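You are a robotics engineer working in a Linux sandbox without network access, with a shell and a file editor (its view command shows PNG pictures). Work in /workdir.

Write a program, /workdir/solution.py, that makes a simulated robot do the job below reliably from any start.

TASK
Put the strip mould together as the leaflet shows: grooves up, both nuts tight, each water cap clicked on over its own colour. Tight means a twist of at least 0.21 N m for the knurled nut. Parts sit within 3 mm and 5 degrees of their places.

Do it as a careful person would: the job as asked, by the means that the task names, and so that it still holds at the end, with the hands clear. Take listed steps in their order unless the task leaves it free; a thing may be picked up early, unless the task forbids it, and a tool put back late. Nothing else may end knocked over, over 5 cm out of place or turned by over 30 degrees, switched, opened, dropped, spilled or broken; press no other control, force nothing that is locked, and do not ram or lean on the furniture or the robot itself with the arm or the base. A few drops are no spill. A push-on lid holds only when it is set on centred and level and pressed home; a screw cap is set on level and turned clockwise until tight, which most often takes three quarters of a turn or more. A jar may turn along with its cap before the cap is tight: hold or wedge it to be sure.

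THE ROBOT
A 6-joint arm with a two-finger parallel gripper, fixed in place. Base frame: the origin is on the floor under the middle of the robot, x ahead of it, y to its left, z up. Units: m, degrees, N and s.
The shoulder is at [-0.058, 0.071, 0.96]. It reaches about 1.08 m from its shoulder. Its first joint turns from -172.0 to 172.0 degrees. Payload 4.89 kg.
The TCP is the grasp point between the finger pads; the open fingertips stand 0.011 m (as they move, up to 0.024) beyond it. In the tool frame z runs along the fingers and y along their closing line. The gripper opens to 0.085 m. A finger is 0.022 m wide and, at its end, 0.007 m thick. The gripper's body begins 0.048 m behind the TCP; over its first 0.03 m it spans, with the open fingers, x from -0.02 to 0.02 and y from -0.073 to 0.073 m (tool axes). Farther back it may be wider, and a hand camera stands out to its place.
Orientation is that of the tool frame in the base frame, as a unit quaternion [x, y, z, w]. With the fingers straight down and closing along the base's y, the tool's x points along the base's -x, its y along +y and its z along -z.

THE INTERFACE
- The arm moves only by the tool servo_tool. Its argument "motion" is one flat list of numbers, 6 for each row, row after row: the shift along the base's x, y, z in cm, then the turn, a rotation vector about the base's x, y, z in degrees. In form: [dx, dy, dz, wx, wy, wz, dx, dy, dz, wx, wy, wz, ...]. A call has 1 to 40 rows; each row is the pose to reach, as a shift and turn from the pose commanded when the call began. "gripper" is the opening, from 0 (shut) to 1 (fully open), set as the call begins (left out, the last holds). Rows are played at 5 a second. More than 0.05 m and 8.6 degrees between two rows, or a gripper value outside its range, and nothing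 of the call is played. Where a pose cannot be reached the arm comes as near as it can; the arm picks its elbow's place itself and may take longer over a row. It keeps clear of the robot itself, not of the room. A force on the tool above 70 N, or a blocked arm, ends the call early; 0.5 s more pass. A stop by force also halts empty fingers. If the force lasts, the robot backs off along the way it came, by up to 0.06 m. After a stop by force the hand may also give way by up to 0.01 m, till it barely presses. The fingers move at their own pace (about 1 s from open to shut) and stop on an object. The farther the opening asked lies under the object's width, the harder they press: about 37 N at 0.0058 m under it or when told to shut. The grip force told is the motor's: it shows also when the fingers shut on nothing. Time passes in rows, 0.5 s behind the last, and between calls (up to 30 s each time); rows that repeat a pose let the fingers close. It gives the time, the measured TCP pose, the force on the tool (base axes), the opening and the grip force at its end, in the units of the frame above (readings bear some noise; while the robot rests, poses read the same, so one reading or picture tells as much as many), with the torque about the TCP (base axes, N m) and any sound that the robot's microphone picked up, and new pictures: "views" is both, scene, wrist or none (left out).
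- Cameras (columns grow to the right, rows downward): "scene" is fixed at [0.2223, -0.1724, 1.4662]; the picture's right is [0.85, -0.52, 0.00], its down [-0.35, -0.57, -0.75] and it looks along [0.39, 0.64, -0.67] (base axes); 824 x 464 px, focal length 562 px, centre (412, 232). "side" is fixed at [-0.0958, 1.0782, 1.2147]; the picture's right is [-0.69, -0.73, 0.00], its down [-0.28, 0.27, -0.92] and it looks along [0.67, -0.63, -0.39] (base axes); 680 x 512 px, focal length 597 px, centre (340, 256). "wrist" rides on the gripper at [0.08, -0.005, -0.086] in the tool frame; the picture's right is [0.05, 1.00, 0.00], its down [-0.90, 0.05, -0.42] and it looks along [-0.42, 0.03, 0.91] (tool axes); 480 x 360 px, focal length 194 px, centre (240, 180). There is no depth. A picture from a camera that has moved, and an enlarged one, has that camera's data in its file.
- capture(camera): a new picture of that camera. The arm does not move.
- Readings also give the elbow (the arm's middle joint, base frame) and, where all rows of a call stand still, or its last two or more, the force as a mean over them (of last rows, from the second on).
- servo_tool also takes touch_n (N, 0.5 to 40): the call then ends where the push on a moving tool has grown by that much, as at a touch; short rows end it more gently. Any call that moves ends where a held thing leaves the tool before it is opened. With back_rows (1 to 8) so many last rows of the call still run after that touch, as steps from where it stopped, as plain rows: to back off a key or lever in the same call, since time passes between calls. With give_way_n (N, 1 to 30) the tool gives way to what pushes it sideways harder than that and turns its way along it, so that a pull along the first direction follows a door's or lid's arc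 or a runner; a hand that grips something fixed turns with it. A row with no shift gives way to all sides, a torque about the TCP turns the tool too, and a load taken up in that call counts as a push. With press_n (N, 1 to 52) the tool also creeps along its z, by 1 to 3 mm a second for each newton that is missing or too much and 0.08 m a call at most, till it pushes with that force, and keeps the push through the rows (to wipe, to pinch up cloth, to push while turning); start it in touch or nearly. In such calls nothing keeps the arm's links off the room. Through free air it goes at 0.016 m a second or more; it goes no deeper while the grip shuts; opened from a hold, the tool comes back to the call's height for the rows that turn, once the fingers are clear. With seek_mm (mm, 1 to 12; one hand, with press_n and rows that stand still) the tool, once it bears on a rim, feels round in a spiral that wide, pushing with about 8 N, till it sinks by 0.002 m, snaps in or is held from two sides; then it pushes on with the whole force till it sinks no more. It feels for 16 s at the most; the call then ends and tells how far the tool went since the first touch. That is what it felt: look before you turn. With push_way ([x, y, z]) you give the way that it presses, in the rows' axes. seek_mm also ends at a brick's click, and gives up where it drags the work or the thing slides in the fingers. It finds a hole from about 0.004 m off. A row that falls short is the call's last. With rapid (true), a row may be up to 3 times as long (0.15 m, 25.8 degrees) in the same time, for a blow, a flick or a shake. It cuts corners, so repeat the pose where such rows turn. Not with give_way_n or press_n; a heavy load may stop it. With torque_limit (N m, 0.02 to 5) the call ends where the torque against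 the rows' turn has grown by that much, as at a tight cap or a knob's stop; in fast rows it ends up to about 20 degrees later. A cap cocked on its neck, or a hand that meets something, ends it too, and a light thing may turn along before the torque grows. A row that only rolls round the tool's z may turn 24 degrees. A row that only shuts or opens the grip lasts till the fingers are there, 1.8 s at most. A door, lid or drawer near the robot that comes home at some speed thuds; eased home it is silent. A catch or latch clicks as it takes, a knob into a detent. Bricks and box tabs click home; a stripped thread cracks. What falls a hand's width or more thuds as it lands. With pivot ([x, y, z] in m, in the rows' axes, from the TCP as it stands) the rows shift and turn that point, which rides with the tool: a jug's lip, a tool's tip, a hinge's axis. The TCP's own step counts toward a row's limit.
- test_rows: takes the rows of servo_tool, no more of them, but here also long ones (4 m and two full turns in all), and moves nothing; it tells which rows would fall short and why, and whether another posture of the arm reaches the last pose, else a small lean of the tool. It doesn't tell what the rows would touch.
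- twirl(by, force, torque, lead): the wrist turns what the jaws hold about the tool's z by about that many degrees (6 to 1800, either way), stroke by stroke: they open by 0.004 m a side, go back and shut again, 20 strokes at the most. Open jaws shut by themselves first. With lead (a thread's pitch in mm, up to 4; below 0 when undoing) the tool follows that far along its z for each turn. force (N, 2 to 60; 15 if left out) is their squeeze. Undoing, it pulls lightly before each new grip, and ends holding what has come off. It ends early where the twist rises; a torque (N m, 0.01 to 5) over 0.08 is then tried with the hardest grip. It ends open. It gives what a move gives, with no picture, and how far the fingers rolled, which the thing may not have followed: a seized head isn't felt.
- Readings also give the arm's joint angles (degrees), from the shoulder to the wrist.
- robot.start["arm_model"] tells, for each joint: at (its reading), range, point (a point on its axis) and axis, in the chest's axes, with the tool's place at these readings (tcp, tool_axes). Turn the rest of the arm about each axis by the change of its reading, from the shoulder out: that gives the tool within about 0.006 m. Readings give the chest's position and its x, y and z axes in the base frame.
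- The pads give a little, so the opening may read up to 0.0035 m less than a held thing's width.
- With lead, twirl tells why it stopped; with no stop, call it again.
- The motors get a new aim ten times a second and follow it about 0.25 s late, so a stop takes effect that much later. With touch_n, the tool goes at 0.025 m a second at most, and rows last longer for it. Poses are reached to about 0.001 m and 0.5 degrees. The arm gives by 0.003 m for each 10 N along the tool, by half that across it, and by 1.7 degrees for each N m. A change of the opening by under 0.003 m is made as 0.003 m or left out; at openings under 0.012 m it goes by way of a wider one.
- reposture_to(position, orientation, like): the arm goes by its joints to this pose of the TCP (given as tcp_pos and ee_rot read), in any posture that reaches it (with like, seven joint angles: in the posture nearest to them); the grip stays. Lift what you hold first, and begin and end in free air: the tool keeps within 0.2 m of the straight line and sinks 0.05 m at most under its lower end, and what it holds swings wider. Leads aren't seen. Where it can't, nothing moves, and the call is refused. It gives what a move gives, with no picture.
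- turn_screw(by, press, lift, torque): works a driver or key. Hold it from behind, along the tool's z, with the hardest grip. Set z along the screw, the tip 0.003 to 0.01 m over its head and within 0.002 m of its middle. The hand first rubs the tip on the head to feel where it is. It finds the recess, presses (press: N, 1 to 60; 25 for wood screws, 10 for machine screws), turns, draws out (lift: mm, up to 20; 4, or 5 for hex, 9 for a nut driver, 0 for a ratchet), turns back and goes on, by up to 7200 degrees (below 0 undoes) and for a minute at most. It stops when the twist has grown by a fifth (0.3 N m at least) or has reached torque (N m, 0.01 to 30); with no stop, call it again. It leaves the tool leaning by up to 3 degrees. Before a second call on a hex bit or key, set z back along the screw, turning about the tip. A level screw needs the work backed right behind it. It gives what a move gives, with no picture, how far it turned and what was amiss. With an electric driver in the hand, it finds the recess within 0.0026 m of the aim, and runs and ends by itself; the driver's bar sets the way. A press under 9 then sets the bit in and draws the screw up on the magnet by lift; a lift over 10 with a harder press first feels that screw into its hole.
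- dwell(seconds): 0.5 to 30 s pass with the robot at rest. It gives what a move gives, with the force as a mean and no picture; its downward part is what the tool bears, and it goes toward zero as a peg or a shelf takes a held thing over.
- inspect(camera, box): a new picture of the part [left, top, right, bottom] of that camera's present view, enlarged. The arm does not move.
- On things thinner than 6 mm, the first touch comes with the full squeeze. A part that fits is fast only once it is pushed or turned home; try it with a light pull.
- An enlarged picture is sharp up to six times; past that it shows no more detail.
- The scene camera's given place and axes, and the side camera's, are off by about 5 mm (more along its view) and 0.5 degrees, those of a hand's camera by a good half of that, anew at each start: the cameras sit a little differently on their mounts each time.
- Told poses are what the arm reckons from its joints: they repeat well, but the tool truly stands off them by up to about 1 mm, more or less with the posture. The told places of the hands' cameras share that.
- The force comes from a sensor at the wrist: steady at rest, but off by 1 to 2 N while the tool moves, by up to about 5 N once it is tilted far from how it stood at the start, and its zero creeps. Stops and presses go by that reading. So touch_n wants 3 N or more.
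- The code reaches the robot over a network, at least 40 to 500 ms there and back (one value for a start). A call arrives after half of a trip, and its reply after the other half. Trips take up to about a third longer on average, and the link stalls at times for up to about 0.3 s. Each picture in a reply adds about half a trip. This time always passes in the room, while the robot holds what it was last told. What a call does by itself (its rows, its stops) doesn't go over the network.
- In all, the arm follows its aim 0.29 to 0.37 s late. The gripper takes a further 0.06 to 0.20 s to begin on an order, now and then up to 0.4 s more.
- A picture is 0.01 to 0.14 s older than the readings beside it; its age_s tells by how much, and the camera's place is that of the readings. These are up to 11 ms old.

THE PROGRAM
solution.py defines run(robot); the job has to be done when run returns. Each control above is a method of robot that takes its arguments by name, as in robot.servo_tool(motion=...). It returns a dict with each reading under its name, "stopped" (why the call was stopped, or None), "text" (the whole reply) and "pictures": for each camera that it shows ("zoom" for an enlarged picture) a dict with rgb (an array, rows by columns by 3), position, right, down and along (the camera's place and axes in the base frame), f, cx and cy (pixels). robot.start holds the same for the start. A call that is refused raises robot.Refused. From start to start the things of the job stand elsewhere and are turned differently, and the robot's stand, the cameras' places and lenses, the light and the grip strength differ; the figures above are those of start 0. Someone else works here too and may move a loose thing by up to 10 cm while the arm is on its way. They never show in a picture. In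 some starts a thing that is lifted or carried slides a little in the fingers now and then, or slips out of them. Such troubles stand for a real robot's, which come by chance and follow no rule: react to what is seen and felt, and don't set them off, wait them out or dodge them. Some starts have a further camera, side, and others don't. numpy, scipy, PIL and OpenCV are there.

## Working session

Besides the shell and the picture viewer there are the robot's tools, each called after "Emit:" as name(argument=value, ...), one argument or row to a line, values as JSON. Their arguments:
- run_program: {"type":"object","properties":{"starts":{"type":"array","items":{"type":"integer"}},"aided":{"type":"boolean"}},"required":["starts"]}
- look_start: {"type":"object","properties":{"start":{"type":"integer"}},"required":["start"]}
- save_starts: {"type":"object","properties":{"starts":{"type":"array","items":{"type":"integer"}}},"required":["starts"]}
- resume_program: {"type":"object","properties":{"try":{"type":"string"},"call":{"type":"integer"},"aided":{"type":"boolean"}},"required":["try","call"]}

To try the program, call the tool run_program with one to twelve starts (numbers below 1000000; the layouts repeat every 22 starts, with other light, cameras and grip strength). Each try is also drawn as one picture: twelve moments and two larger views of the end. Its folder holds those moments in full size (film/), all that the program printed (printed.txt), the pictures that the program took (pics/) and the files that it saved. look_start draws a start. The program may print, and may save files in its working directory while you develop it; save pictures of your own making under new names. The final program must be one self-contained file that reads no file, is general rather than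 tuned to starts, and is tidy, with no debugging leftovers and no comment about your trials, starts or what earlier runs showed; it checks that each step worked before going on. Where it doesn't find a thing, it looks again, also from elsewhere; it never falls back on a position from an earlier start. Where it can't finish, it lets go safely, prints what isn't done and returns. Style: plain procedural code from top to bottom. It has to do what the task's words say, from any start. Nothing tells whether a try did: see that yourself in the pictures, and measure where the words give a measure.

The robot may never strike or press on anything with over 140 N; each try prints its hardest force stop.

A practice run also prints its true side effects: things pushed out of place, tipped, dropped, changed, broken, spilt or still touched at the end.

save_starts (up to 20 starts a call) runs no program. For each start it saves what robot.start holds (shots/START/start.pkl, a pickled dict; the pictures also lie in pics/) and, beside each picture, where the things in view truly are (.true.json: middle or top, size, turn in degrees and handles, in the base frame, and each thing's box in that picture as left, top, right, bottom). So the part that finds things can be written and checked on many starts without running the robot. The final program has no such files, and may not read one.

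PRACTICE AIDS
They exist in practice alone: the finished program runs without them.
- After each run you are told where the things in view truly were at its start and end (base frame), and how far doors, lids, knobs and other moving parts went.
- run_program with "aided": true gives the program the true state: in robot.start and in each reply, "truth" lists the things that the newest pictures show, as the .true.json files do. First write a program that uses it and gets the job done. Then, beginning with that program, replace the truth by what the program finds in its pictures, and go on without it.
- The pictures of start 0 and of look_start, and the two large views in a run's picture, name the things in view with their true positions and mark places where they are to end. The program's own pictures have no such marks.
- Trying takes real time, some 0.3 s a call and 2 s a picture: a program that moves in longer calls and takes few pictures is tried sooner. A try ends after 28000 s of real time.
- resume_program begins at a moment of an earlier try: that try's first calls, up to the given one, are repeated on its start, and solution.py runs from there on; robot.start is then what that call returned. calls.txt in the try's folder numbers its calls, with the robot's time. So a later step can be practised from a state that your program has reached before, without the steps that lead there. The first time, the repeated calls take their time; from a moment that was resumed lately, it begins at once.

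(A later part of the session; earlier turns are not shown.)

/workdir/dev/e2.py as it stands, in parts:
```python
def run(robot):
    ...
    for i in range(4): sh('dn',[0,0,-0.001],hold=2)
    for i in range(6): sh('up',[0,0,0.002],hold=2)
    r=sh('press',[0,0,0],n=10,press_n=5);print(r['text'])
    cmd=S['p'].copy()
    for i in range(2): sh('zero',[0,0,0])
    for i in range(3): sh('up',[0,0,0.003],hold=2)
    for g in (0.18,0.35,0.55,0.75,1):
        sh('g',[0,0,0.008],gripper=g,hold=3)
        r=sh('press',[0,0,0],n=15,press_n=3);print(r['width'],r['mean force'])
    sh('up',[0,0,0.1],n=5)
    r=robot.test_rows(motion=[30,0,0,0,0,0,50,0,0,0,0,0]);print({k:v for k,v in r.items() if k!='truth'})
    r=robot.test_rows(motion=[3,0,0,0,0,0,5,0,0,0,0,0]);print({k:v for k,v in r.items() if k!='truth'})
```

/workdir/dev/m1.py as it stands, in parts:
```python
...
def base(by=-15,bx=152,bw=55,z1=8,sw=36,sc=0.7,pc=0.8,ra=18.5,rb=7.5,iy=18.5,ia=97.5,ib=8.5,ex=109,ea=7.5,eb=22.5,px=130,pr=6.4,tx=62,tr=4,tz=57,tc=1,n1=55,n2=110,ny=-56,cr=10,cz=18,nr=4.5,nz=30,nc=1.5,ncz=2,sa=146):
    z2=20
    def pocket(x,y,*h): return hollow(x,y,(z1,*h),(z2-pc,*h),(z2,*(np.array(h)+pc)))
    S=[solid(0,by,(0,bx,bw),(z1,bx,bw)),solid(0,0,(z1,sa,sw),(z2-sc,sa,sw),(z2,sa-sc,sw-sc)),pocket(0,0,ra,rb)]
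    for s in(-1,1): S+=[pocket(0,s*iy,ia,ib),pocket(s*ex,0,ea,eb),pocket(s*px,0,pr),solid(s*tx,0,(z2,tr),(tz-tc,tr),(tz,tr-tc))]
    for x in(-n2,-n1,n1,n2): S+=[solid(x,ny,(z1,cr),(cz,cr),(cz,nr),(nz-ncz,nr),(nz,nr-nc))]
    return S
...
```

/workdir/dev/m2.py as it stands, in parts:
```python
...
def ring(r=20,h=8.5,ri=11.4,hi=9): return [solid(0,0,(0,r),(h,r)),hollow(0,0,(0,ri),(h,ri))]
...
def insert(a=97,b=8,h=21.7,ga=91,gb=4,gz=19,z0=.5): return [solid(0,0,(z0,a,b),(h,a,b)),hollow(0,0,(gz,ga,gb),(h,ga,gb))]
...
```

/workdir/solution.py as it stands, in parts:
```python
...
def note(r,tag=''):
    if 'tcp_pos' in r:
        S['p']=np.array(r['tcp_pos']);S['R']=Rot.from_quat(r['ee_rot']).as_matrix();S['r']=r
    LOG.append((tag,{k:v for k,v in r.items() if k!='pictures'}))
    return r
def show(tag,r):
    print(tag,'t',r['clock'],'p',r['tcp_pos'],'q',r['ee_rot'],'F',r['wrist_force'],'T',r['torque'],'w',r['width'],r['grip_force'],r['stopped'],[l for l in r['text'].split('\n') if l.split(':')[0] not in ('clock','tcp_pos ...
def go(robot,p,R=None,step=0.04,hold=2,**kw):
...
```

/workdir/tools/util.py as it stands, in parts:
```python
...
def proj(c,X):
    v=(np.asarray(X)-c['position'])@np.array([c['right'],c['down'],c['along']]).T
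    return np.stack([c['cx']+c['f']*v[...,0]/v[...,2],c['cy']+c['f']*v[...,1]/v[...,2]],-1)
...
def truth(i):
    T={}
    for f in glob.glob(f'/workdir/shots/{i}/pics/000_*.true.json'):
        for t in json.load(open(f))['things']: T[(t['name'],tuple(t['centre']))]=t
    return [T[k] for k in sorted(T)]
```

```bash
cd /workdir/src && cat > 10_head.py <<'E'
"""Put the strip mould together.

Lengths are in mm, angles in degrees, forces in N. A pose is a 4 x 4 matrix in the
robot's base frame. Things are located by fitting their edges to the wrist camera's
pictures; every part is looked at before it is gripped, in the hand, and once it is in.
"""
from itertools import permutations, product
from types import SimpleNamespace

import cv2
import numpy as np
from numpy.linalg import inv, norm
from scipy import ndimage
from scipy.optimize import least_squares
from scipy.spatial import cKDTree
from scipy.spatial.transform import Rotation

S = SimpleNamespace()  # what is known of the robot and the bench


class Trouble(Exception):
    """A step did not work out."""


# ---------------------------------------------------------------- poses

def pose(x=0.0, y=0.0, z=0.0, yaw=0.0, pitch=0.0, roll=0.0):
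    T = np.eye(4)
    T[:3, :3] = Rotation.from_euler("ZYX", [yaw, pitch, roll], degrees=True).as_matrix()
    T[:3, 3] = x, y, z
    return T


def twist(v):
    """The pose for a shift and a rotation vector."""
    T = np.eye(4)
    T[:3, :3] = Rotation.from_rotvec(v[3:6], degrees=True).as_matrix()
    T[:3, 3] = v[:3]
    return T


def change(A, B):
    """Shift and rotation vector, in the outer frame's axes, that lead from pose A to B."""
    turn = Rotation.from_matrix(B[:3, :3] @ A[:3, :3].T).as_rotvec(degrees=True)
    return np.r_[B[:3, 3] - A[:3, 3], turn]


def changed(A, v):
    T = twist(v)
    T[:3, :3] = T[:3, :3] @ A[:3, :3]
    T[:3, 3] += A[:3, 3]
    return T


def raised(T, dz):
    return pose(z=dz) @ T


def apply(T, points):
    return np.asarray(points, float) @ T[:3, :3].T + T[:3, 3]


def unit(v):
    return v / (norm(v, axis=-1, keepdims=True) + 1e-12)


def heading(v):
    return np.degrees(np.arctan2(v[1], v[0]))


def angle_between(a, b):
    return np.degrees(np.arccos(np.clip(unit(np.array(a, float)) @ unit(np.array(b, float)), -1, 1)))


def wrapped(angle):
    return (angle + 180) % 360 - 180


E
cat > 20_shapes.py <<'E'
# ---------------------------------------------------------------- the kit
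# A shape is a list of stacks. A stack's levels are (z, radius) or (z, half x, half y).
# The sizes are nominal; the kit's scale is measured at the start.

def solid(*levels, at=(0, 0)):
    return np.array(at, float), np.array(levels, float), True


def hollow(*levels, at=(0, 0)):
    return np.array(at, float), np.array(levels, float), False


NIPPLES = [(x, -55.9) for x in (-110, -55, 55, 110)]
SHAPES = {
    "base": [solid((0, 152, 55), (8, 152, 55), at=(0, -15)),
             solid((8, 146, 36), (19, 146, 36)),
             hollow((8, 19.35, 7.4), (19, 19.35, 7.4))]
    + [hollow((8, 97.35, 8.4), (19, 97.35, 8.4), at=(0, y)) for y in (-19, 19)]
    + [hollow((8, 7.35, 22.4), (19, 7.35, 22.4), at=(x, 0)) for x in (-109, 109)]
    + [hollow((8, 6.3), (19, 6.3), at=(x, 0)) for x in (-130, 130)]
    + [solid((20, 3.7), (56, 3.8), (57, 3), at=(x, 0)) for x in (-62, 62)]
    + [solid((8, 9.4), (18, 9.4), (18, 4.4), (27.6, 4.4), (30, 3), at=at) for at in NIPPLES],
    "runner block": [solid((0.5, 18, 7), (21, 18, 7))],
    "cavity insert": [solid((0.5, 97, 8), (21.2, 97, 8)),
                      hollow((19, 90.7, 3.8), (21.2, 90.7, 3.8))],
    "end stop": [solid((0.5, 22, 7), (21, 22, 7))],
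    "guide pillar": [solid((0, 4.8), (1.4, 6), (55.6, 6), (57, 4.8))],
    "top plate": [solid((0.5, 146, 28), (11, 146, 28))]
    + [hollow((0.5, r), (11, r), at=(x, 0))
       for x, r in ((-130, 9.45), (-62, 4.6), (0, 6.35), (62, 4.6), (130, 9.45))],
    "guide bush": [solid((0.8, 8.9), (11, 8.9), (11, 12), (19.6, 12)),
                   hollow((0.8, 6.3), (19.6, 6.3))],
    "sprue bush": [solid((1, 6), (11, 6), (11, 11), (20.5, 11), (22, 9.5)),
                   hollow((17, 1.5), (22, 4.2))],
    "locating ring": [solid((0, 20), (8.4, 20)), hollow((0, 11.35), (8.4, 11.35))],
    "knurled nut": [solid((0, 9), (5, 9), (5, 14.7), (14.5, 14.7)),
                    hollow((0, 4.35), (14.5, 4.35))],
    "red cap": [solid((0, 8), (16.5, 8), (18, 6.5)), hollow((0, 4.8), (13, 4.8))],
    "rack": [solid((0, 65, 22), (18, 65, 22))]
    + [hollow((4, 7), (18, 7), at=(x, 0)) for x in (-45, 0, 45)],
}
SHAPES["blue cap"] = SHAPES["red cap"]


def outside(kind, points):
    """Roughly how far points (in the thing's frame) lie outside it; below zero inside."""
    points = points / S.scale
    gap = np.full(points.shape[:-1], np.inf)
    for at, levels, is_solid in SHAPES[kind]:
        x, y, z = points[..., 0] - at[0], points[..., 1] - at[1], points[..., 2]
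        half = [np.interp(z, levels[:, 0], size) for size in levels.T[1:]]
        if len(half) == 1:
            d = np.hypot(x, y) - half[0]
        else:
            d = np.maximum(abs(x) - half[0], abs(y) - half[1])
        d = np.maximum(d, np.maximum(levels[0, 0] - z, z - levels[-1, 0]))
        gap = np.minimum(gap, d) if is_solid else np.maximum(gap, -d)
    return gap * S.scale


def edges(kind, step, eye=None):
    """Points and directions along a thing's edges, and along its outline seen from eye."""
    points, ways = [], []
    for at, levels, is_solid in SHAPES[kind]:
        lines = []
        if levels.shape[1] == 2:
            for z, r in levels:
                a = np.linspace(0, 2 * np.pi, max(6, int(2 * np.pi * r / step)), endpoint=False)
                points.append(np.c_[at[0] + r * np.cos(a), at[1] + r * np.sin(a), 0 * a + z])
                ways.append(np.c_[-np.sin(a), np.cos(a), 0 * a])
            if is_solid and eye is not None:
                z, r = levels.T
                to_eye = eye[:2] / S.scale - at
                spread = np.arccos(np.minimum(1, r / (norm(to_eye) + 1e-9)))
                for a in np.radians(heading(to_eye)) + np.array([spread, -spread]):
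                    q = np.c_[at[0] + r * np.cos(a), at[1] + r * np.sin(a), z]
                    lines += [(q[i], q[i + 1]) for i in range(len(z) - 1) if z[i + 1] - z[i] > 3]
        else:
            q = np.array([[[at[0] + i * a, at[1] + j * b, z]
                           for i, j in ((1, 1), (-1, 1), (-1, -1), (1, -1))] for z, a, b in levels])
            lines += [(ring[k], ring[k - 1]) for ring in q for k in range(4)]
            lines += [(q[0, k], q[-1, k]) for k in range(4)]
        for a, b in lines:
            n = int(norm(b - a) / step)
            points.append(a + (b - a) * ((np.arange(n) + 0.5) / max(n, 1))[:, None])
            ways.append(np.tile(unit(b - a), (n, 1)))
    return np.vstack(points) * S.scale, np.vstack(ways)


def corners(kind):
    """The corners of the box round a thing, in its own frame."""
    points = edges(kind, 2)[0]
    return np.array(list(product(*zip(points.min(0), points.max(0)))))


def middle(kind):
    return corners(kind).mean(0)


def extent(kind):
    return np.ptp(corners(kind), axis=0)


E
cat > 30_arm.py <<'E'
# ---------------------------------------------------------------- the arm

def read_arm(start):
    """Link lengths of the arm, from its model."""
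    model = start["arm_model"]
    point = (np.array(model["point"]) + start["chest position"]) * 1000
    axis = np.array(model["axis"])
    tcp = (np.array(model["tcp"]) + start["chest position"]) * 1000
    S.shoulder = np.r_[point[0, :2], point[1, 2]]
    S.upper_arm = norm(np.cross(point[3] - point[1], axis[1]))
    S.forearm = norm(np.cross(point[4] - point[3], axis[1]))
    S.wrist_side = (point[5] - point[0]) @ axis[1]
    S.wrist_ahead = abs((point[6] - point[5]) @ axis[5])
    S.tool_length = abs((tcp - point[5]) @ axis[6])


def wrist(position, way):
    """For a tool at position pointing along way: the wrist's centre, its side and forward axes."""
    centre = position - S.tool_length * way
    out = (centre - S.shoulder)[:2]
    turn = np.arctan2(out[1], out[0]) - np.arcsin(min(1, S.wrist_side / norm(out)))
    side = np.array([-np.sin(turn), np.cos(turn), 0])
    return centre, side, unit(np.cross(way, side))


def roll_of(T):
    """The last joint's angle; zero with the camera on the robot's side."""
    ahead = wrist(T[:3, 3], T[:3, 2])[2]
    return np.degrees(np.arctan2(ahead @ T[:3, 1], -ahead @ T[:3, 0]))


def tool_pose(position, way, roll):
    T = np.eye(4)
    back = -wrist(position, way)[2]
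    T[:3] = np.c_[back, np.cross(way, back), way, position]
    return T @ pose(yaw=roll)


def hand_down(position, yaw, lean=0.0):
    """Fingers down, the camera behind them as seen along yaw, the tips leaning ahead."""
    return pose(*position, yaw=yaw, pitch=180 - lean)


def forearm_end(T):
    centre, side, ahead = wrist(T[:3, 3], T[:3, 2])
    return centre - S.wrist_ahead * ahead - S.wrist_side * side


def slack(T):
    """How much of the arm's length is to spare at this pose; below zero it is out of reach."""
    if abs(roll_of(T)) > 172:
        return -100.0
    span = norm(forearm_end(T) - S.shoulder)
    return min(S.upper_arm + S.forearm - 3 - span, span - 170)


def tip_length(width):
    """How far the fingertips stand beyond the TCP; the fingers swing on 57.5 mm links."""
    return np.sqrt(57.5 ** 2 - (width / 2 - 5.5) ** 2) - 33.3


def hand_balls(width):
    """The gripper and its camera as balls (x, y, z, radius) in the tool frame."""
    y, tip = width / 2, tip_length(width)
    finger = [(x, y + 3.7, tip - back, 3.7)
              for x in (-7.6, -2.5, 2.5, 7.6) for back in np.linspace(3.7, 36, 8)]
    finger += [(x, y + 7, tip - back, 6) for x in (-3, 3) for back in (24, 33)]
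    finger += [(x, side, z, 11) for x in (-8, 8) for side, z in (
        (y + 12, tip - 48), (y + 21, tip - 55), (y / 2 + 38, tip - 72), (y / 4 + 46, -70),
        (y / 4 + 46, -88), (y / 2 + 12, -48), (y / 4 + 14, -64), (34, -88))]
    finger = np.array(finger)
    body = [(0, 0, -98, 38), (0, 0, -135, 42), (0, 0, -170, 42), (0, 0, -205, 42),
            (-42, 0, -118, 27), (*apply(S.mount, [0, 0, -17]), 25), (52, 0, -120, 14)]
    return np.vstack([finger, finger * [1, -1, 1, 1], body])


def robot_balls(T, width):
    """The hand, wrist and forearm as balls in the base frame."""
    hand = hand_balls(width)
    centre, side, ahead = wrist(T[:3, 3], T[:3, 2])
    end = forearm_end(T)
    span = min(norm(end - S.shoulder), S.upper_arm + S.forearm)
    along = (span ** 2 + S.upper_arm ** 2 - S.forearm ** 2) / (2 * span)
    out = unit(end - S.shoulder)
    elbow = (S.shoulder + along * out
             + np.sqrt(max(0, S.upper_arm ** 2 - along ** 2)) * np.cross(out, side))
    chain = [centre, centre - (S.wrist_ahead + 15) * ahead, end - 20 * side, elbow]
    links = np.vstack([np.linspace(a, b, 6) for a, b in zip(chain, chain[1:])])
    return np.vstack([np.c_[apply(T, hand[:, :3]), hand[:, 3]],
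                      np.c_[links, np.full(len(links), 46)]])


def note(reply):
    """Take over the readings of a reply."""
    S.reply = reply
    S.hand = pose(*np.array(reply["tcp_pos"]) * 1000)
    S.hand[:3, :3] = Rotation.from_quat(reply["ee_rot"]).as_matrix()
    S.width = reply["width"] * 1000
    S.force = np.array(reply.get("mean force", reply["wrist_force"]))


def play(poses, width=None, **options):
    """Move through the poses, one a row. True if the arm got through them all."""
    if width is not None:
        options["gripper"] = float(np.clip(width / 85, 0, 1))
    for first in range(0, len(poses), 40):
        batch = poses[first:first + 40]
        rows = np.array([change(S.aim, T) for T in batch]) / [10, 10, 10, 1, 1, 1]
        note(S.robot.servo_tool(motion=rows.ravel().tolist(), **options))
        dev_move(batch, options)  #dev
        if S.reply["stopped"] or "out of reach" in S.reply["text"]:
            S.aim = S.hand.copy()
            return False
        S.aim = batch[-1].copy()
    return True


def line(A, B, step):
    """Poses from A to B in rows of at most step."""
    v = change(A, B)
    n = int(max(1, np.ceil(norm(v[:3]) / step), np.ceil(norm(v[3:]) / 7)))
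    return [changed(A, v * (i + 1) / n) for i in range(n)]


def slide(goal, step=25, rest=0, **options):
    """Go straight to goal and stay for so many rows."""
    return play(line(S.aim, goal, step) + [goal] * rest, **options)


def swing(A, B):
    """Rows from A to B that keep the last joint within its range."""
    rolls = roll_of(A), roll_of(B)
    n = max(1, int(norm(change(A, B)[:3]) / 40))
    while True:
        poses = [tool_pose((1 - t) * A[:3, 3] + t * B[:3, 3], unit((1 - t) * A[:3, 2] + t * B[:3, 2]),
                           (1 - t) * rolls[0] + t * rolls[1]) for t in np.arange(1, n + 1) / n]
        steps = np.array([change(a, b) for a, b in zip([A] + poses, poses)])
        excess = max(norm(steps[:, :3], axis=1).max() / 40, norm(steps[:, 3:], axis=1).max() / 8)
        if excess <= 1:
            return poses
        n = int(n * excess) + 1


E
cat > 40_vision.py <<'E'
# ---------------------------------------------------------------- pictures

def as_view(picture, on_hand):
    camera = pose(*np.array(picture["position"]) * 1000)
    axes = np.c_[picture["right"], picture["down"], picture["along"]]
    camera[:3, :3] = Rotation.from_matrix(axes).as_matrix()
    return SimpleNamespace(rgb=picture["rgb"], told=camera, f=picture["f"],
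                           centre=np.array([picture["cx"], picture["cy"]]) - 0.5,
                           hand=S.hand if on_hand else None, width=S.width)


def camera_of(view):
    return view.told if view.hand is None else view.told @ S.camera_error


def project(view, points):
    q = apply(inv(camera_of(view)), points)
    return view.centre + view.f * q[..., :2] / np.maximum(q[..., 2:], 1e-3)


def rays(view, pixels):
    flat = (np.asarray(pixels, float) - view.centre) / view.f
    return np.concatenate([flat, np.ones_like(flat[..., :1])], -1) @ camera_of(view)[:3, :3].T


def pixels_per_mm(view, point):
    return view.f / max(apply(inv(camera_of(view)), point)[2], 30)


def in_picture(view, pixels, margin=3):
    return ((pixels > margin) & (pixels < np.array(view.rgb.shape[1::-1]) - 1 - margin)).all(-1)


def sample(image, pixels):
    """Interpolated values of an image at an array of pixels."""
    flat = pixels.reshape(-1, 2).astype(np.float32)
    padded = np.resize(flat, (-(-len(flat) // 1000), 1000, 2))
    values = cv2.remap(image, padded, None, cv2.INTER_LINEAR, borderMode=cv2.BORDER_REPLICATE)
    return values.reshape(-1, *image.shape[2:])[:len(flat)].reshape(*pixels.shape[:-1], *image.shape[2:])


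def mosaic(camera, zoom, low, high):
    """One enlarged picture, put together from as many tiles as cover the box low..high."""
    size = np.array(S.robot.start["pictures"][camera]["rgb"].shape[1::-1])
    tile = (size / zoom).astype(int)
    low, high = np.clip(low, 0, size), np.clip(high, 0, size)
    count = np.clip(np.ceil((high - low) / tile), 1, int(zoom)).astype(int)
    origin = np.clip((low + high - count * tile) // 2, 0, size - count * tile).astype(int)
    tiles = [[S.robot.inspect(camera=camera, box=np.r_[origin + tile * (i, j),
                                                       origin + tile * (i + 1, j + 1)].tolist())
              ["pictures"]["zoom"] for i in range(count[0])] for j in range(count[1])]
    view = as_view(tiles[0][0], camera == "wrist")
    view.rgb = np.vstack([np.hstack([t["rgb"] for t in row]) for row in tiles])
    dev_view(view)  #dev
    return view


def look(points, tiles=1):
    """The sharpest wrist picture of these points that takes no more than so many tiles."""
    S.lens.told = S.hand @ S.mount
    size = np.array(S.lens.rgb.shape[1::-1])
    pixels = np.clip(project(S.lens, points), 0, size)
    low, high = pixels.min(0) - 3, pixels.max(0) + 3
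    for zoom in (6, 5, 4, 3, 2, 1.5, 1):
        count = np.ceil(np.minimum(high - low, size) * zoom / size)
        if count.prod() <= tiles and count.max() <= zoom:
            return mosaic("wrist", zoom, low, high)


def behind_hand(view, points):
    """Which points the gripper hides."""
    if view.hand is None:
        return np.zeros(len(points), bool)
    balls = hand_balls(view.width)[:-2]
    eye = camera_of(view)[:3, 3]
    centres = apply(view.hand, balls[:, :3]) - eye
    length = norm(points - eye, axis=1)[:, None]
    along = unit(points - eye) @ centres.T
    nearest = np.minimum(along, length)
    return ((centres ** 2).sum(1) - 2 * along * nearest + nearest ** 2 < (balls[:, 3] + 1) ** 2).any(1)


def visible_edges(kind, T, view, others=(), step=1.0):
    """The thing's edge points and directions (own frame) that show in the view."""
    eye = camera_of(view)[:3, 3]
    points, ways = edges(kind, step, apply(inv(T), eye))
    world = apply(T, points)
    keep = in_picture(view, project(view, world)) & (outside(kind, points) < 0.1)
    keep &= ~behind_hand(view, world)
    for other, place in [(kind, T), *others]:
        if keep.any() and norm(place[:3, 3] - world[keep], axis=1).min() < 260:
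            sight = (world[keep, None] + unit(eye - world[keep])[:, None]
                     * np.geomspace(0.4, 90, 30)[:, None])
            keep[keep] = outside(other, apply(inv(place), sight)).min(1) > -0.08
    return points[keep], ways[keep]


def edge_normals(view, points, ways):
    pixels = project(view, points)
    tangents = unit(project(view, points + 0.1 * ways) - pixels)
    return pixels, tangents[..., ::-1] * [1, -1]


def edges_across(view, pixels, normals, reach):
    """Where the picture has edges along each normal (in pixels), and how clear they are."""
    if not hasattr(view, "smooth"):
        view.smooth = cv2.GaussianBlur(view.rgb.astype(np.float32), (0, 0), 0.6)
    across = np.arange(-reach - 2, reach + 3)
    grid = (pixels[:, None, None] + normals[:, None, None] * across[:, None, None]
            + (normals[:, ::-1] * [1, -1])[:, None, None] * np.arange(-2, 3)[:, None])
    profile = sample(view.smooth, grid).mean(2)
    slope = norm(profile[:, 2:] - profile[:, :-2], axis=2)
    before, here, after = slope[:, :-2], slope[:, 1:-1], slope[:, 2:]
    peak = (here > before) & (here >= after)
    peak &= here > 0.3 * ndimage.maximum_filter1d(here, 7, axis=1)
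    offset = across[2:-2] + peak * 0.5 * (before - after) / np.minimum(before - 2 * here + after, -1e-6)
    return offset, peak * here ** 2 / (here ** 2 + 8 ** 2)


def fit(kind, T, views, freedom, others=(), blur=2.0, axes=np.eye(3)):
    """Refine a thing's pose so that its edges lie on those in the views.

    freedom: how far it may shift along and turn about the given axes (0 holds it).
    Returns the pose and the share of its edges that are borne out.
    """
    freedom = np.array(freedom, float)
    free = np.flatnonzero(freedom)
    pivot = pose(*apply(T, middle(kind)))
    pivot[:3, :3] = axes
    local = inv(pivot) @ T
    step = np.clip(extent(kind).max() / 150, 0.7, 2.0)
    x, score, seen = np.zeros(6), 0.0, []
    blurs = [b for b in (4, 2, 1, 0.5, 0.25) if b <= blur] + [0.15]
    for round_, spread in enumerate(blurs):
        T = pivot @ twist(x) @ local
        if round_ in (0, len(blurs) - 2):
            seen = [(view, *visible_edges(kind, T, view, others, step)) for view in views]
            seen = [entry for entry in seen if len(entry[1]) >= 12]
        if not seen:
            return T, 0.0
        terms = []
        for view, points, ways in seen:
            world = apply(T, points)
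            sigma = max(0.7, spread * pixels_per_mm(view, world.mean(0)))
            pixels, normals = edge_normals(view, world, ways @ T[:3, :3].T)
            moves = [project(view, apply(pivot @ twist(x + 0.01 * np.eye(6)[i]) @ local, points))
                     for i in free]
            slopes = ((np.array(moves) - pixels) * normals).sum(2).T / 0.01
            terms.append((*edges_across(view, pixels, normals, int(2.5 * sigma) + 3), slopes, sigma))
        dx = np.zeros(len(free))
        for _ in range(8):
            A = np.diag(1 / freedom[free] ** 2)
            b = -A @ (x[free] + dx)
            support = []
            for offset, clearness, slopes, sigma in terms:
                miss = offset - (slopes @ dx)[:, None]
                pull = clearness * np.exp(-0.5 * (miss / sigma) ** 2)
                total = pull.sum(1)
                weight = total / (total + 0.3) / sigma ** 2
                A += slopes.T @ (slopes * weight[:, None])
                b += slopes.T @ (weight * (pull * miss).sum(1) / (total + 1e-9))
                support.append(pull.max(1))
            dx += np.linalg.solve(A, b)
        x[free] += dx
        score = np.concatenate(support).mean()
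    return pivot @ twist(x) @ local, score


def edge_field(view, low, high, shrink):
    """Edge directions (as doubled angles, length up to 1) in a box of the picture."""
    crop = view.rgb[low[1]:high[1], low[0]:high[0]].astype(np.float32)
    crop = cv2.GaussianBlur(crop, (0, 0), max(0.6, 0.25 * shrink))
    gx, gy = cv2.Sobel(crop, -1, 1, 0) / 4, cv2.Sobel(crop, -1, 0, 1) / 4
    xx, xy, yy = (gx * gx).sum(2), (gx * gy).sum(2), (gy * gy).sum(2)
    field = np.dstack([xx - yy, 2 * xy]) / (xx + yy + 12 ** 2)[..., None]
    return cv2.GaussianBlur(field, (0, 0), max(0.5, 0.5 * shrink))


def search(kind, guesses, views, reach, step, others=()):
    """Among the guesses, each shifted level by up to reach, the pose that matches best."""
    ticks = np.arange(-round(reach / step), round(reach / step) + 1) * step
    shifts = np.array([(x, y, 0) for x in ticks for y in ticks])
    spacing = np.clip(extent(kind).max() / 40, 2, 8)
    sums, counts = np.zeros((len(guesses), len(shifts))), np.full((len(guesses), 1), 10.0)
    for view in views:
        around = np.vstack([apply(T, corners(kind)) for T in guesses])
        around = project(view, around[:, None] + shifts[[0, len(ticks) - 1, -len(ticks), -1]])
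        size = view.rgb.shape[1::-1]
        low = np.clip(around.min((0, 1)) - 8, 0, size).astype(int)
        high = np.clip(around.max((0, 1)) + 8, 0, size).astype(int)
        if (high - low).min() < 8:
            continue
        field = edge_field(view, low, high, step * pixels_per_mm(view, guesses[0][:3, 3]))
        field[[0, -1]] = field[:, [0, -1]] = 0
        for i, T in enumerate(guesses):
            points, ways = visible_edges(kind, T, view, others, spacing)
            if len(points):
                world = apply(T, points)
                nx, ny = edge_normals(view, world, ways @ T[:3, :3].T)[1].T
                found = sample(field, project(view, world + shifts[:, None]) - low)
                sums[i] += (found * np.c_[nx * nx - ny * ny, 2 * nx * ny]).sum((1, 2))
                counts[i] += len(points)
    i, j = np.unravel_index(np.argmax(sums / counts), sums.shape)
    return pose(*shifts[j]) @ guesses[i]


def colour_masks(rgb, grey):
    """Which pixels have which of the kit's colours; grey is the picture's neutral tint."""
    r, g, b = np.moveaxis(np.log((rgb + 8.0) / grey), -1, 0)
    warm, yellow = r - g, g - b
    return {"red": (warm > 0.4) & (yellow < 0.45 * warm),
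            "blue": (warm + yellow < -0.45) & (yellow < -0.2),
            "copper": (warm > 0.28) & (yellow > 0.45 * warm) & (yellow < 2.2 * warm),
            "brass": (yellow > 0.35) & (yellow > 1.7 * warm),
            "wood": (warm > 0.1) & (yellow > 0.2),
            "plain": (abs(warm) < 0.28) & (abs(yellow) < 0.35)}


def tint(view):
    grey = np.median(view.rgb[:view.rgb.shape[0] * 2 // 3:4, ::4].reshape(-1, 3), axis=0) + 8.0
    return np.sqrt(grey / grey.mean())


E
cat > 50_base.py <<'E'
# ---------------------------------------------------------------- finding the mould

def spot_base(view):
    """The mould's pose in one picture, guessed from its red collars and proved by its edges."""
    masks = colour_masks(cv2.GaussianBlur(view.rgb, (0, 0), 0.8), tint(view))
    red = cv2.morphologyEx(masks["red"].astype(np.uint8), cv2.MORPH_CLOSE, np.ones((3, 3)))
    _, _, boxes, _ = cv2.connectedComponentsWithStats(red)
    boxes = sorted((box for box in boxes[1:] if box[4] >= 12), key=lambda box: -box[4])[:30]
    eye = camera_of(view)[:3, 3]
    strip = [(x, y, 8) for x in (-140, -130, -83, -33, 33, 83, 130, 140) for y in (-60, -50)]
    steel = [(x, y, 20) for x in (-138, -124, 124, 138) for y in (-22, 22)]
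    blue, plain = masks["blue"].astype(np.float32), masks["plain"].astype(np.float32)
    guesses = []
    for one, two in permutations(boxes, 2):
        a, b = rays(view, [box[:2] + box[2:4] / 2 - 0.5 for box in (one, two)])
        if max(a[2], b[2]) > -0.1:
            continue
        a, b = a / -a[2], b / -b[2]
        for (x1, y), (x2, _) in permutations(NIPPLES, 2):
            if x2 < x1:
                continue
            collar = eye + a * S.scale * (x2 - x1) / norm(b - a)
            if not 12 < max(one[2:4]) / pixels_per_mm(view, collar) < 34:
                continue
            T = pose(*collar, yaw=heading(b - a)) @ pose(*-S.scale * np.array([x1, y, 14]))
            on_blue, on_steel = (project(view, apply(T, S.scale * np.array(p))) for p in (strip, steel))
            guesses.append((sample(blue, on_blue).mean() + 0.5 * sample(plain, on_steel).mean(), T))
    best, best_score = None, 0.4
    for _, T in sorted(guesses, key=lambda guess: -guess[0])[:4]:
        T, score = fit("base", T, [view], [30, 30, 30, 0.5, 0.5, 5], blur=4)
        dev('spot', round(_, 2), round(score, 2), T[:3, 3].round())  #dev
        if score > best_score:
            best, best_score = T, score
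    return best


def within_reach(T):
    """The pose, drawn toward the robot until the arm reaches it with ease."""
    inward = np.r_[unit((S.shoulder - T[:3, 3])[:2]), 0]
    for _ in range(60):
        if slack(T) > 10:
            break
        near = norm(forearm_end(T) - S.shoulder) < 400
        T = pose(*inward * (-10 if near else 10)) @ T
    return T


def find_base():
    """Sight the mould from two places; where the sight lines meet tells its size."""
    size = S.robot.start["pictures"]["scene"]["rgb"].shape[1::-1]
    height = S.hand[2, 3] + 60
    view = mosaic("scene", 2, (0, 0), size)
    first = spot_base(view)
    for bearing in (20, -20, 55, -55):
        if first is None:
            T = hand_down(apply(pose(*S.shoulder[:2], height, yaw=bearing), [430, 0, 0]), bearing, 10)
            slide(raised(S.aim, height - S.aim[2, 3]))
            play(swing(S.aim, T) + [T])
            view = mosaic("wrist", 2, (0, 0), S.lens.rgb.shape[1::-1])
            first = spot_base(view)
    if first is None:
        raise Trouble("the mould is not to be seen")
    first_eye = camera_of(view)[:3, 3]
    for aside in (0, 150, -150):
        T = first @ hand_down([aside, -110, max(270, S.aim[2, 3] - first[2, 3])], 90)
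        T = within_reach(T)
        slide(raised(S.aim, T[2, 3] - S.aim[2, 3]), width=85)
        play(swing(S.aim, T) + [T])
        view = mosaic("wrist", 2, (0, 0), S.lens.rgb.shape[1::-1])
        second, eye = spot_base(view), camera_of(view)[:3, 3]
        if second is not None and norm(eye - first_eye) > 100:
            apart = (second[:3, 3] - eye) - (first[:3, 3] - first_eye)
            S.scale = (first_eye - eye) @ apart / (apart @ apart)
            S.base = pose(*eye + S.scale * (second[:3, 3] - eye), yaw=heading(second[:, 0]))
            dev('base', S.scale, S.base[:3, 3], heading(S.base[:, 0]))  #dev
            return
    raise Trouble("the mould is not to be seen from the hand")


def adjust(sightings, touched=None):
    """The mould's pose and size and the camera's seat that explain all the sightings."""
    marks = np.array([(x, y, z) for x in (-130, -45, 45, 130) for y, z in ((-56, 18), (25, 19))])

    def take(x):
        S.base, S.scale, S.camera_error = pose(*x[:3], yaw=x[3]), x[4], twist(x[5:])

    def misses(x):
        take(x)
        terms = [x[5:] / [30, 30, 30, 4, 4, 4]]
        for view, in_camera in sightings:
            seen = apply(in_camera, marks)
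            pixels = view.centre + view.f * seen[:, :2] / seen[:, 2:]
            miss = project(view, apply(S.base, marks * S.scale)) - pixels
            terms.append((miss * seen[:, 2:] / view.f)[in_picture(view, pixels)].ravel())
        if touched is not None:
            terms.append([10 * (x[2] + 20 * S.scale - touched)])
        return np.concatenate(terms)

    start = np.r_[S.base[:3, 3], heading(S.base[:, 0]), S.scale, change(np.eye(4), S.camera_error)]
    result = least_squares(misses, start, loss="soft_l1", f_scale=0.3, x_scale="jac")
    take(result.x)
    dev('adjust', result.x.round(3), 'rms', np.sqrt((result.fun[6:] ** 2).mean()).round(3))  #dev


def calibrate():
    """Look at the mould from several sides and touch it, to learn how the camera sits."""
    sightings = []
    for x, y, z, yaw in ((0, -40, 200, 90), (0, -45, 110, 90), (0, -55, 125, 35),
                         (0, -55, 125, 145), (-70, -60, 130, 100), (70, -60, 130, 80)):
        T = within_reach(S.base @ hand_down([x, y, z], yaw))
        play(swing(S.aim, T) + [T] * 2)
        view = look(apply(S.base, corners("base")), tiles=4)
        guess = search("base", [S.base], [view], 10, 1.5)
        T, score = fit("base", guess, [view], [10, 10, 20, 1, 1, 2], blur=4)
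        dev('calib', round(score, 2), change(S.base, T).round(2))  #dev
        if score > 0.4:
            in_camera = inv(camera_of(view)) @ T
            in_camera[:3, 3] /= S.scale
            sightings.append((view, in_camera))
        if len(sightings) >= 2:
            adjust(sightings)
    if len(sightings) < 4:
        raise Trouble("the mould is not seen clearly enough")
    on_land = S.base @ hand_down(np.array([38, 0, 20]) * S.scale + [0, 0, tip_length(0)], 90)
    slide(raised(on_land, 70), width=0, rest=3)
    slide(raised(on_land, 14))
    if slide(raised(on_land, -14), step=2, touch_n=4):
        raise Trouble("the mould is not felt where it is seen")
    slide(raised(S.aim, -1.2), rest=2)
    adjust(sightings, S.hand[2, 3] - tip_length(0))
    S.table = S.base[2, 3]
    slide(raised(on_land, 70))


def begin(robot):
    S.__dict__.clear()
    S.robot = robot
    note(robot.start)
    read_arm(robot.start)
    S.aim = S.hand.copy()
    S.scale, S.camera_error = 1.0, np.eye(4)
    S.lens = as_view(robot.start["pictures"]["wrist"], True)
    S.mount = inv(S.hand) @ S.lens.told


E
cat > ../dev/devhooks.py <<'E'
import pickle, time, traceback
np.set_printoptions(suppress=True, precision=2, linewidth=200)
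DEV = SimpleNamespace(n=0, t0=time.time(), moves=True, save=True)
def dev(*a):
    print('  ', *[round(float(x), 3) if isinstance(x, (float, np.floating)) else x for x in a])
STD = ('clock', 'tcp_pos', 'ee_rot', 'wrist_force', 'torque', 'width', 'grip_force', 'joint angles', 'elbow', 'chest position', 'chest axes', 'mean force', "joints allow a turn about the tool's z of")
def dev_move(batch, options):
    r = S.reply
    extra = [l[:170] for l in r['text'].split('\n') if l.split(':')[0] not in STD]
    if DEV.moves or extra:
        print('      mv t=%.0f n=%d' % (r['clock'], len(batch)), {k: (round(v, 3) if isinstance(v, float) else v) for k, v in options.items()}, 'p', S.hand[:3, 3].round(1), 'err', change(batch[-1], S.hand).round(2), 'F', S.force.round(1), 'T', r['torque'], 'w %.1f g %.0f' % (S.width, r['grip_force']), *extra)
def dev_view(view):
    DEV.n += 1
    view.n = DEV.n
    if DEV.save:
        d = dict(vars(view)); d['rgb'] = cv2.imencode('.jpg', view.rgb, [cv2.IMWRITE_JPEG_QUALITY, 97, cv2.IMWRITE_JPEG_SAMPLING_FACTOR, cv2.IMWRITE_JPEG_SAMPLING_FACTOR_444])[1]
        d['state'] = dev_state()
        with open('views.pkl', 'ab') as f: pickle.dump(d, f)
    print('      view', DEV.n, view.rgb.shape[:2], 'f', round(view.f), 'real %.0f' % (time.time() - DEV.t0))
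def dev_state():
    return {k: v for k, v in vars(S).items() if k not in ('robot', 'lens', 'reply', 'views', 'clutter', 'bare', 'tree')}


E
cat > ../dev/e4.py <<'E'
def run(robot):
    begin(robot)
    find_base()
    calibrate()
    for x in (540, 360, 180, 0, -180, -360, -540):
        T = within_reach(S.base @ hand_down([x, -80, 290], 90, 10))
        if x == 540: slide(raised(S.aim, T[2, 3] - S.aim[2, 3]), width=85)
        play(swing(S.aim, T) + [T], width=85)
        mosaic("wrist", 3, (0, 0), (480, 360 if abs(x) < 200 else 240))
E
cd .. && cat src/[1-5]0*.py dev/devhooks.py dev/e4.py > solution.py && cat > dev/t1.py <<'E'
import sys;sys.path.insert(0,'/workdir');sys.path.insert(0,'/workdir/tools')
from solution import *
import util
for i in list(range(22))+[22,23,44,45,1000]:
    st=pickle.load(open(f'/workdir/shots/{i}/start.pkl','rb'))
    begin(SimpleNamespace(start=st))
    v=as_view(st['pictures']['scene'],False)
    t=time.time();T=spot_base(v)
    b=[t for t in util.truth(i) if t['name']=='mould base'][0]
    s=b['size'][0]/.304;e=v.told[:3,3]
    print(i,None if T is None else (e+s*(apply(T,[0,-15,28.5])-e)-np.array(b['centre'])*1000,heading(T[:,0])-b['yaw']),time.time()-t, roll_of(S.hand),st['joint angles'][-1])
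print(S.shoulder,S.upper_arm,S.forearm,S.wrist_side,S.wrist_ahead,S.tool_length)
E
python3 dev/t1.py | grep -v spot
```

```text
0 (array([-1.89, -2.9 ,  5.89]), np.float64(-0.6498464742417127)) 0.45335865020751953 59.068560699154816 59.0
1 (array([ 7.79,  9.76, -2.45]), np.float64(0.15106390588505292)) 0.41187000274658203 0.15657635001449333 0.1
2 None 0.4354865550994873 -15.268981766008862 -15.2
3 None 0.3628110885620117 -20.549566182493447 -20.5
4 (array([ 3.46, -3.14, -3.75]), np.float64(-0.25571311252109297)) 0.4037654399871826 -17.16137986027713 -17.2
5 (array([  99.38,   11.14, -302.74]), np.float64(-1.1971289392001268)) 0.3925330638885498 1.4660941242865688 1.5
6 (array([-2.81, -9.14, 14.62]), np.float64(0.04196882990179063)) 0.41002535820007324 44.60170961467494 44.7
7 None 0.4128603935241699 -6.284080488045274 -6.3
8 None 0.443814754486084 -33.46642414097886 -33.4
9 (array([-1.04,  3.46,  2.5 ]), np.float64(-0.5914395598761928)) 0.4256129264831543 51.08631019124331 51.1
10 (array([-7.47, -2.08, -3.3 ]), np.float64(0.24951670431444484)) 0.4225630760192871 -25.90428945540715 -25.9
11 (array([ 104.96,   11.25, -310.29]), np.float64(0.33970063621391944)) 0.4176349639892578 -29.72600936296185 -29.8
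12 (array([ 1.85, -2.68,  2.1 ]), np.float64(-0.5440152698805889)) 0.4009420871734619 -39.82576638579538 -39.8
13 (array([-3.23,  2.31, -4.43]), np.float64(-0.17825839759061068)) 0.4237980842590332 -5.476607058473386 -5.5
14 (array([ 100.8 ,  -77.2 , -325.22]), np.float64(0.3785218753825603)) 0.41912102699279785 -45.773761739128815 -45.7
15 (array([-15.83,   7.64,  -7.03]), np.float64(0.9415061864154524)) 0.4323296546936035 -16.31613959241317 -16.3
16 None 0.4359464645385742 -28.183089011982975 -28.2
17 (array([ -2.37,   0.01, -16.31]), np.float64(0.41198441084766557)) 0.43515586853027344 -3.9988518918460256 -4.0
18 (array([-10.74,  -7.02, -14.73]), np.float64(0.06022395010377579)) 0.4276862144470215 -14.838011369587331 -14.8
19 (array([-1.71, 10.59, -5.6 ]), np.float64(0.4554130308306412)) 0.41142702102661133 35.21761126781112 35.3
20 (array([ 1.87, -8.41, -3.4 ]), np.float64(-0.5955036884562901)) 0.44166016578674316 -21.212866171636833 -21.2
21 (array([-1.23, -2.4 ,  1.04]), np.float64(-0.3809796533899572)) 0.4376051425933838 -7.417065364162029 -7.4
22 (array([-10.04,  10.82,  -2.58]), np.float64(-0.23138081804374622)) 0.44566869735717773 22.209334256871873 22.2
23 (array([  360.48,  -737.46, -1366.63]), np.float64(5.1916920334316785)) 0.4716756343841553 -25.033659892678944 -25.1
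44 None 0.44217443466186523 -21.5175152758461 -21.6
45 (array([  24.59,  -80.95, -302.54]), np.float64(1.0962603294056237)) 0.45168209075927734 -44.72727961972036 -44.8
1000 (array([ 178.93,  159.98, -201.1 ]), np.float64(-0.36994072981707404)) 0.4658665657043457 33.14799397879376 33.2
[ 60.    0.1 959.9] 425.0404843942625 392.07829517115835 134.04279999999997 99.94459000000003 242.05544
```

```bash
cd /workdir && python3 - <<'E'
import re
p='src/50_base.py';s=open(p).read()
a=s.index('def spot_base');b=s.index('def within_reach')
s=s[:a]+'''def spot_base(view):
    """The mould's pose in one picture, guessed from its red collars and proved by its edges."""
    warm, yellow = hues(cv2.GaussianBlur(view.rgb, (0, 0), 0.8), tint(view))
    red = ((warm > 0.3) & (yellow < 0.6 * warm)).astype(np.uint8)
    red = cv2.morphologyEx(red, cv2.MORPH_CLOSE, np.ones((3, 3)))
    boxes = cv2.connectedComponentsWithStats(red)[2][1:]
    boxes = sorted((box for box in boxes if box[4] >= 12), key=lambda box: -box[4])[:30]
    eye = camera_of(view)[:3, 3]
    blue = [(x, y, 8) for x in (-140, -83, -33, 33, 83, 140) for y in (-63, -52)]
    blue += [(x, y, 16) for x in (-85, -35, 35, 85) for y in (-19, 19)]
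    grey = [(x, y, 20) for x in (-138, -124, 124, 138) for y in (-22, 22)]
    grey += [(-38, 0, 20), (38, 0, 20), (-12, -54, 8), (12, -54, 8)]
    blueness = -(warm + yellow).astype(np.float32)
    guesses = []
    for one, two in permutations(boxes, 2):
        a, b = rays(view, [box[:2] + box[2:4] / 2 - 0.5 for box in (one, two)])
        if max(a[2], b[2]) > -0.1:
            continue
        a, b = a / -a[2], b / -b[2]
        for (x1, y), (x2, _) in combinations(NIPPLES, 2):
            collar = eye + a * S.scale * (x2 - x1) / (norm(b - a) + 1e-9)
            if 12 < max(one[2:4]) / pixels_per_mm(view, collar) < 34:
                T = pose(*collar, yaw=heading(b - a)) @ pose(*-S.scale * np.array([x1, y, 15]))
                on_blue, on_grey = (sample(blueness, project(view, apply(T, S.scale * np.array(p))))
                                    for p in (blue, grey))
                guesses.append((np.clip(on_blue[:, None] - on_grey, -0.3, 0.3).mean(), T))
    best, best_score = None, 0.4
    for contrast, T in sorted(guesses, key=lambda guess: -guess[0])[:3]:
        if contrast > 0.12:
            T, score = fit("base", T, [view], [30, 30, 30, 0, 0, 5], blur=4)
            dev('spot', contrast, score, T[:3, 3].round())  #dev
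            if score > best_score:
                best, best_score = T, score
    return best


'''+s[b:]
open(p,'w').write(s)
p='src/40_vision.py';s=open(p).read()
s=s.replace('''def colour_masks(rgb, grey):
    """Which pixels have which of the kit's colours; grey is the picture's neutral tint."""
    r, g, b = np.moveaxis(np.log((rgb + 8.0) / grey), -1, 0)
    warm, yellow = r - g, g - b
''','''def hues(rgb, grey):
    """Log ratios of red to green and of green to blue; grey is the picture's neutral tint."""
    r, g, b = np.moveaxis(np.log((rgb + 8.0) / grey), -1, 0)
    return r - g, g - b


def colour_masks(rgb, grey):
    """Which pixels have which of the kit's colours."""
    warm, yellow = hues(rgb, grey)
''')
open(p,'w').write(s)
E
sed -i 's/from itertools import permutations, product/from itertools import combinations, permutations, product/' src/10_head.py
cat src/[1-5]0*.py dev/devhooks.py dev/e4.py > solution.py; python3 dev/t1.py | cut -c1-90 | tr '\n' '|' | sed 's/np.float64//g' | cut -c1-4000
```

```text
   spot 0.293 0.758 [691. 551. 741.]|   spot 0.178 0.255 [584. 538. 741.]|   spot 0.152 0.373 [1365. 1346.  147.]|0 (array([-1.79, -2.67,  5.64]), (-0.663163754497063)) 0.3943815231323242 59.068|   spot 0.286 0.637 [859. -83. 680.]|   spot 0.18 0.3 [777.  -6. 688.]|   spot 0.158 0.253 [1443. -287.  -14.]|1 (array([ 9.06, 10.04, -4.06]), (0.22190424460870872)) 0.3910024166107178 0.156|   spot 0.288 0.77 [730. 323. 750.]|   spot 0.184 0.277 [620. 344. 752.]|   spot 0.123 0.218 [534. 525. 990.]|2 (array([-7.33,  8.32, -8.44]), (-0.11131466556004455)) 0.35302042961120605 -15|   spot 0.247 0.712 [688. 312. 747.]|   spot 0.137 0.353 [582. 318. 741.]|   spot 0.136 0.486 [ 971.  505. -591.]|3 (array([0.67, 0.22, 6.92]), (0.07891378984388098)) 0.36328577995300293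 -20.549|   spot 0.3 0.755 [771. 397. 762.]|   spot 0.187 0.295 [658. 406. 761.]|   spot 0.145 0.439 [1753.  587. -618.]|4 (array([ 3.63, -3.03, -4.36]), (-0.39794980645325495)) 0.3550715446472168 -17.|   spot 0.3 0.66 [718. 498. 741.]|   spot 0.181 0.241 [588. 508. 773.]|   spot 0.142 0.429 [1605.  733. -427.]|5 (array([ -0.73,  -3.09, -14.44]), (-0.7717271633518834)) 0.3544952869415283 1.|   spot 0.285 0.671 [699. 413. 719.]|   spot 0.17 0.216 [583. 384. 748.]|   spot 0.138 0.111 [ 452. -142. 1170.]|6 (array([-1.93, -7.05, 12.3 ]), (0.12426662893861362)) 0.3480660915374756 44.60|   spot 0.296 0.716 [710. 433. 755.]|   spot 0.181 0.291 [604. 441. 750.]|   spot 0.131 0.274 [567. 637. 355.]|7 (array([8.96, 3.2 , 2.22]), (-0.22841952202426796)) 0.33964085578918457 -6.284|   spot 0.297 0.675 [644. 473. 753.]|   spot 0.183 0.249 [532. 469. 753.]|   spot 0.16 0.207 [1220.  199. -279.]|8 (array([ 7.81,  7.71, -6.54]), (-0.1068371261240344)) 0.3917248249053955 -33.4|   spot 0.289 0.8 [658. 325. 753.]|   spot 0.181 0.228 [532. 327. 780.]|   spot 0.17 0.269 [1377.  690.   88.]|9 (array([-0.98,  3.59,  2.23]), (-0.6682888440634258)) 0.3906853199005127 51.08|   spot 0.288 0.795 [605. 436. 766.]|   spot 0.184 0.228 [495. 425. 767.]|   spot 0.125 0.303 [1076.   69.  325.]|10 (array([-6.22, -3.14, -5.06]), (0.13365248539358277)) 0.36342644691467285 -25|   spot 0.298 0.694 [729. 326. 760.]|   spot 0.175 0.251 [615. 325. 760.]|   spot 0.153 0.282 [1298.  202. -284.]|11 (array([ 2.12, -5.08, -8.57]), (-0.10467261401511507)) 0.33437204360961914 -2|   spot 0.26 0.677 [712. 450. 714.]|   spot 0.126 0.241 [598. 429. 728.]|12 (array([ 1.52, -2.4 ,  2.37]), (-0.45479738333293085)) 0.22326254844665527 -3|   spot 0.299 0.754 [ 580. -188.  726.]|   spot 0.173 0.318 [1557.  165.   16.]|   spot 0.17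 0.188 [  81. -440. 1192.]|13 (array([-2.59,  2.77, -5.01]), (-0.20793124268462293)) 0.4165031909942627 -5.|   spot 0.3 0.71 [830. 346. 731.]|   spot 0.187 0.237 [723. 374. 725.]|   spot 0.148 0.188 [1458.  -82. -490.]|14 (array([ 4.58, -4.64, -4.95]), (0.7322095299605422)) 0.3412661552429199 -45.7|   spot 0.295 0.748 [729. 318. 739.]|   spot 0.175 0.246 [625. 322. 727.]|   spot 0.174 0.332 [1676.  749.   -4.]|15 (array([-13.63,   9.54,  -9.12]), (1.0289671058332317)) 0.34695959091186523 -|   spot 0.282 0.657 [634. 373. 699.]|   spot 0.172 0.195 [521. 361. 704.]|   spot 0.151 0.368 [1349.  479. -533.]|16 (array([-7.71,  8.77, -2.9 ]), (0.09003514722677153)) 0.324235200881958 -28.1|   spot 0.285 0.771 [689. 463. 711.]|   spot 0.169 0.32 [1157.  981.  121.]|   spot 0.145 0.167 [570. 425. 735.]|17 (array([ -0.47,   4.26, -20.09]), (0.6151799914757987)) 0.3403317928314209 -3|   spot 0.299 0.773 [700. 265. 766.]|   spot 0.169 0.267 [588. 271. 763.]|   spot 0.128 0.35 [1547.  896.  199.]|18 (array([ -0.88,   0.9 , -23.38]), (0.7257768277244168)) 0.33056116104125977 -|   spot 0.287 0.784 [693. 466. 776.]|   spot 0.151 0.261 [581. 480. 775.]|   spot 0.146 0.41 [1397. 1225.   86.]|19 (array([-2.33,  9.99, -4.98]), (0.3655221762411003)) 0.3333775997161865 35.21|   spot 0.268 0.723 [665. 361. 774.]|   spot 0.131 0.136 [ 256.  922. 1240.]|   spot 0.127 0.223 [557. 364. 775.]|20 (array([ 1.17, -7.23, -2.43]), (-0.4735726582
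```

```bash
cd /workdir && sed -i 's/if contrast > 0.12:/if contrast > 0.19:/; s/best, best_score = None, 0.4$/best, best_score = None, 0.42/' src/50_base.py && cat src/[1-5]0*.py dev/devhooks.py dev/e4.py > solution.py; df -h . | tail -1
```

```text
/dev/vda        252G  1.5G   80G   2% /
```

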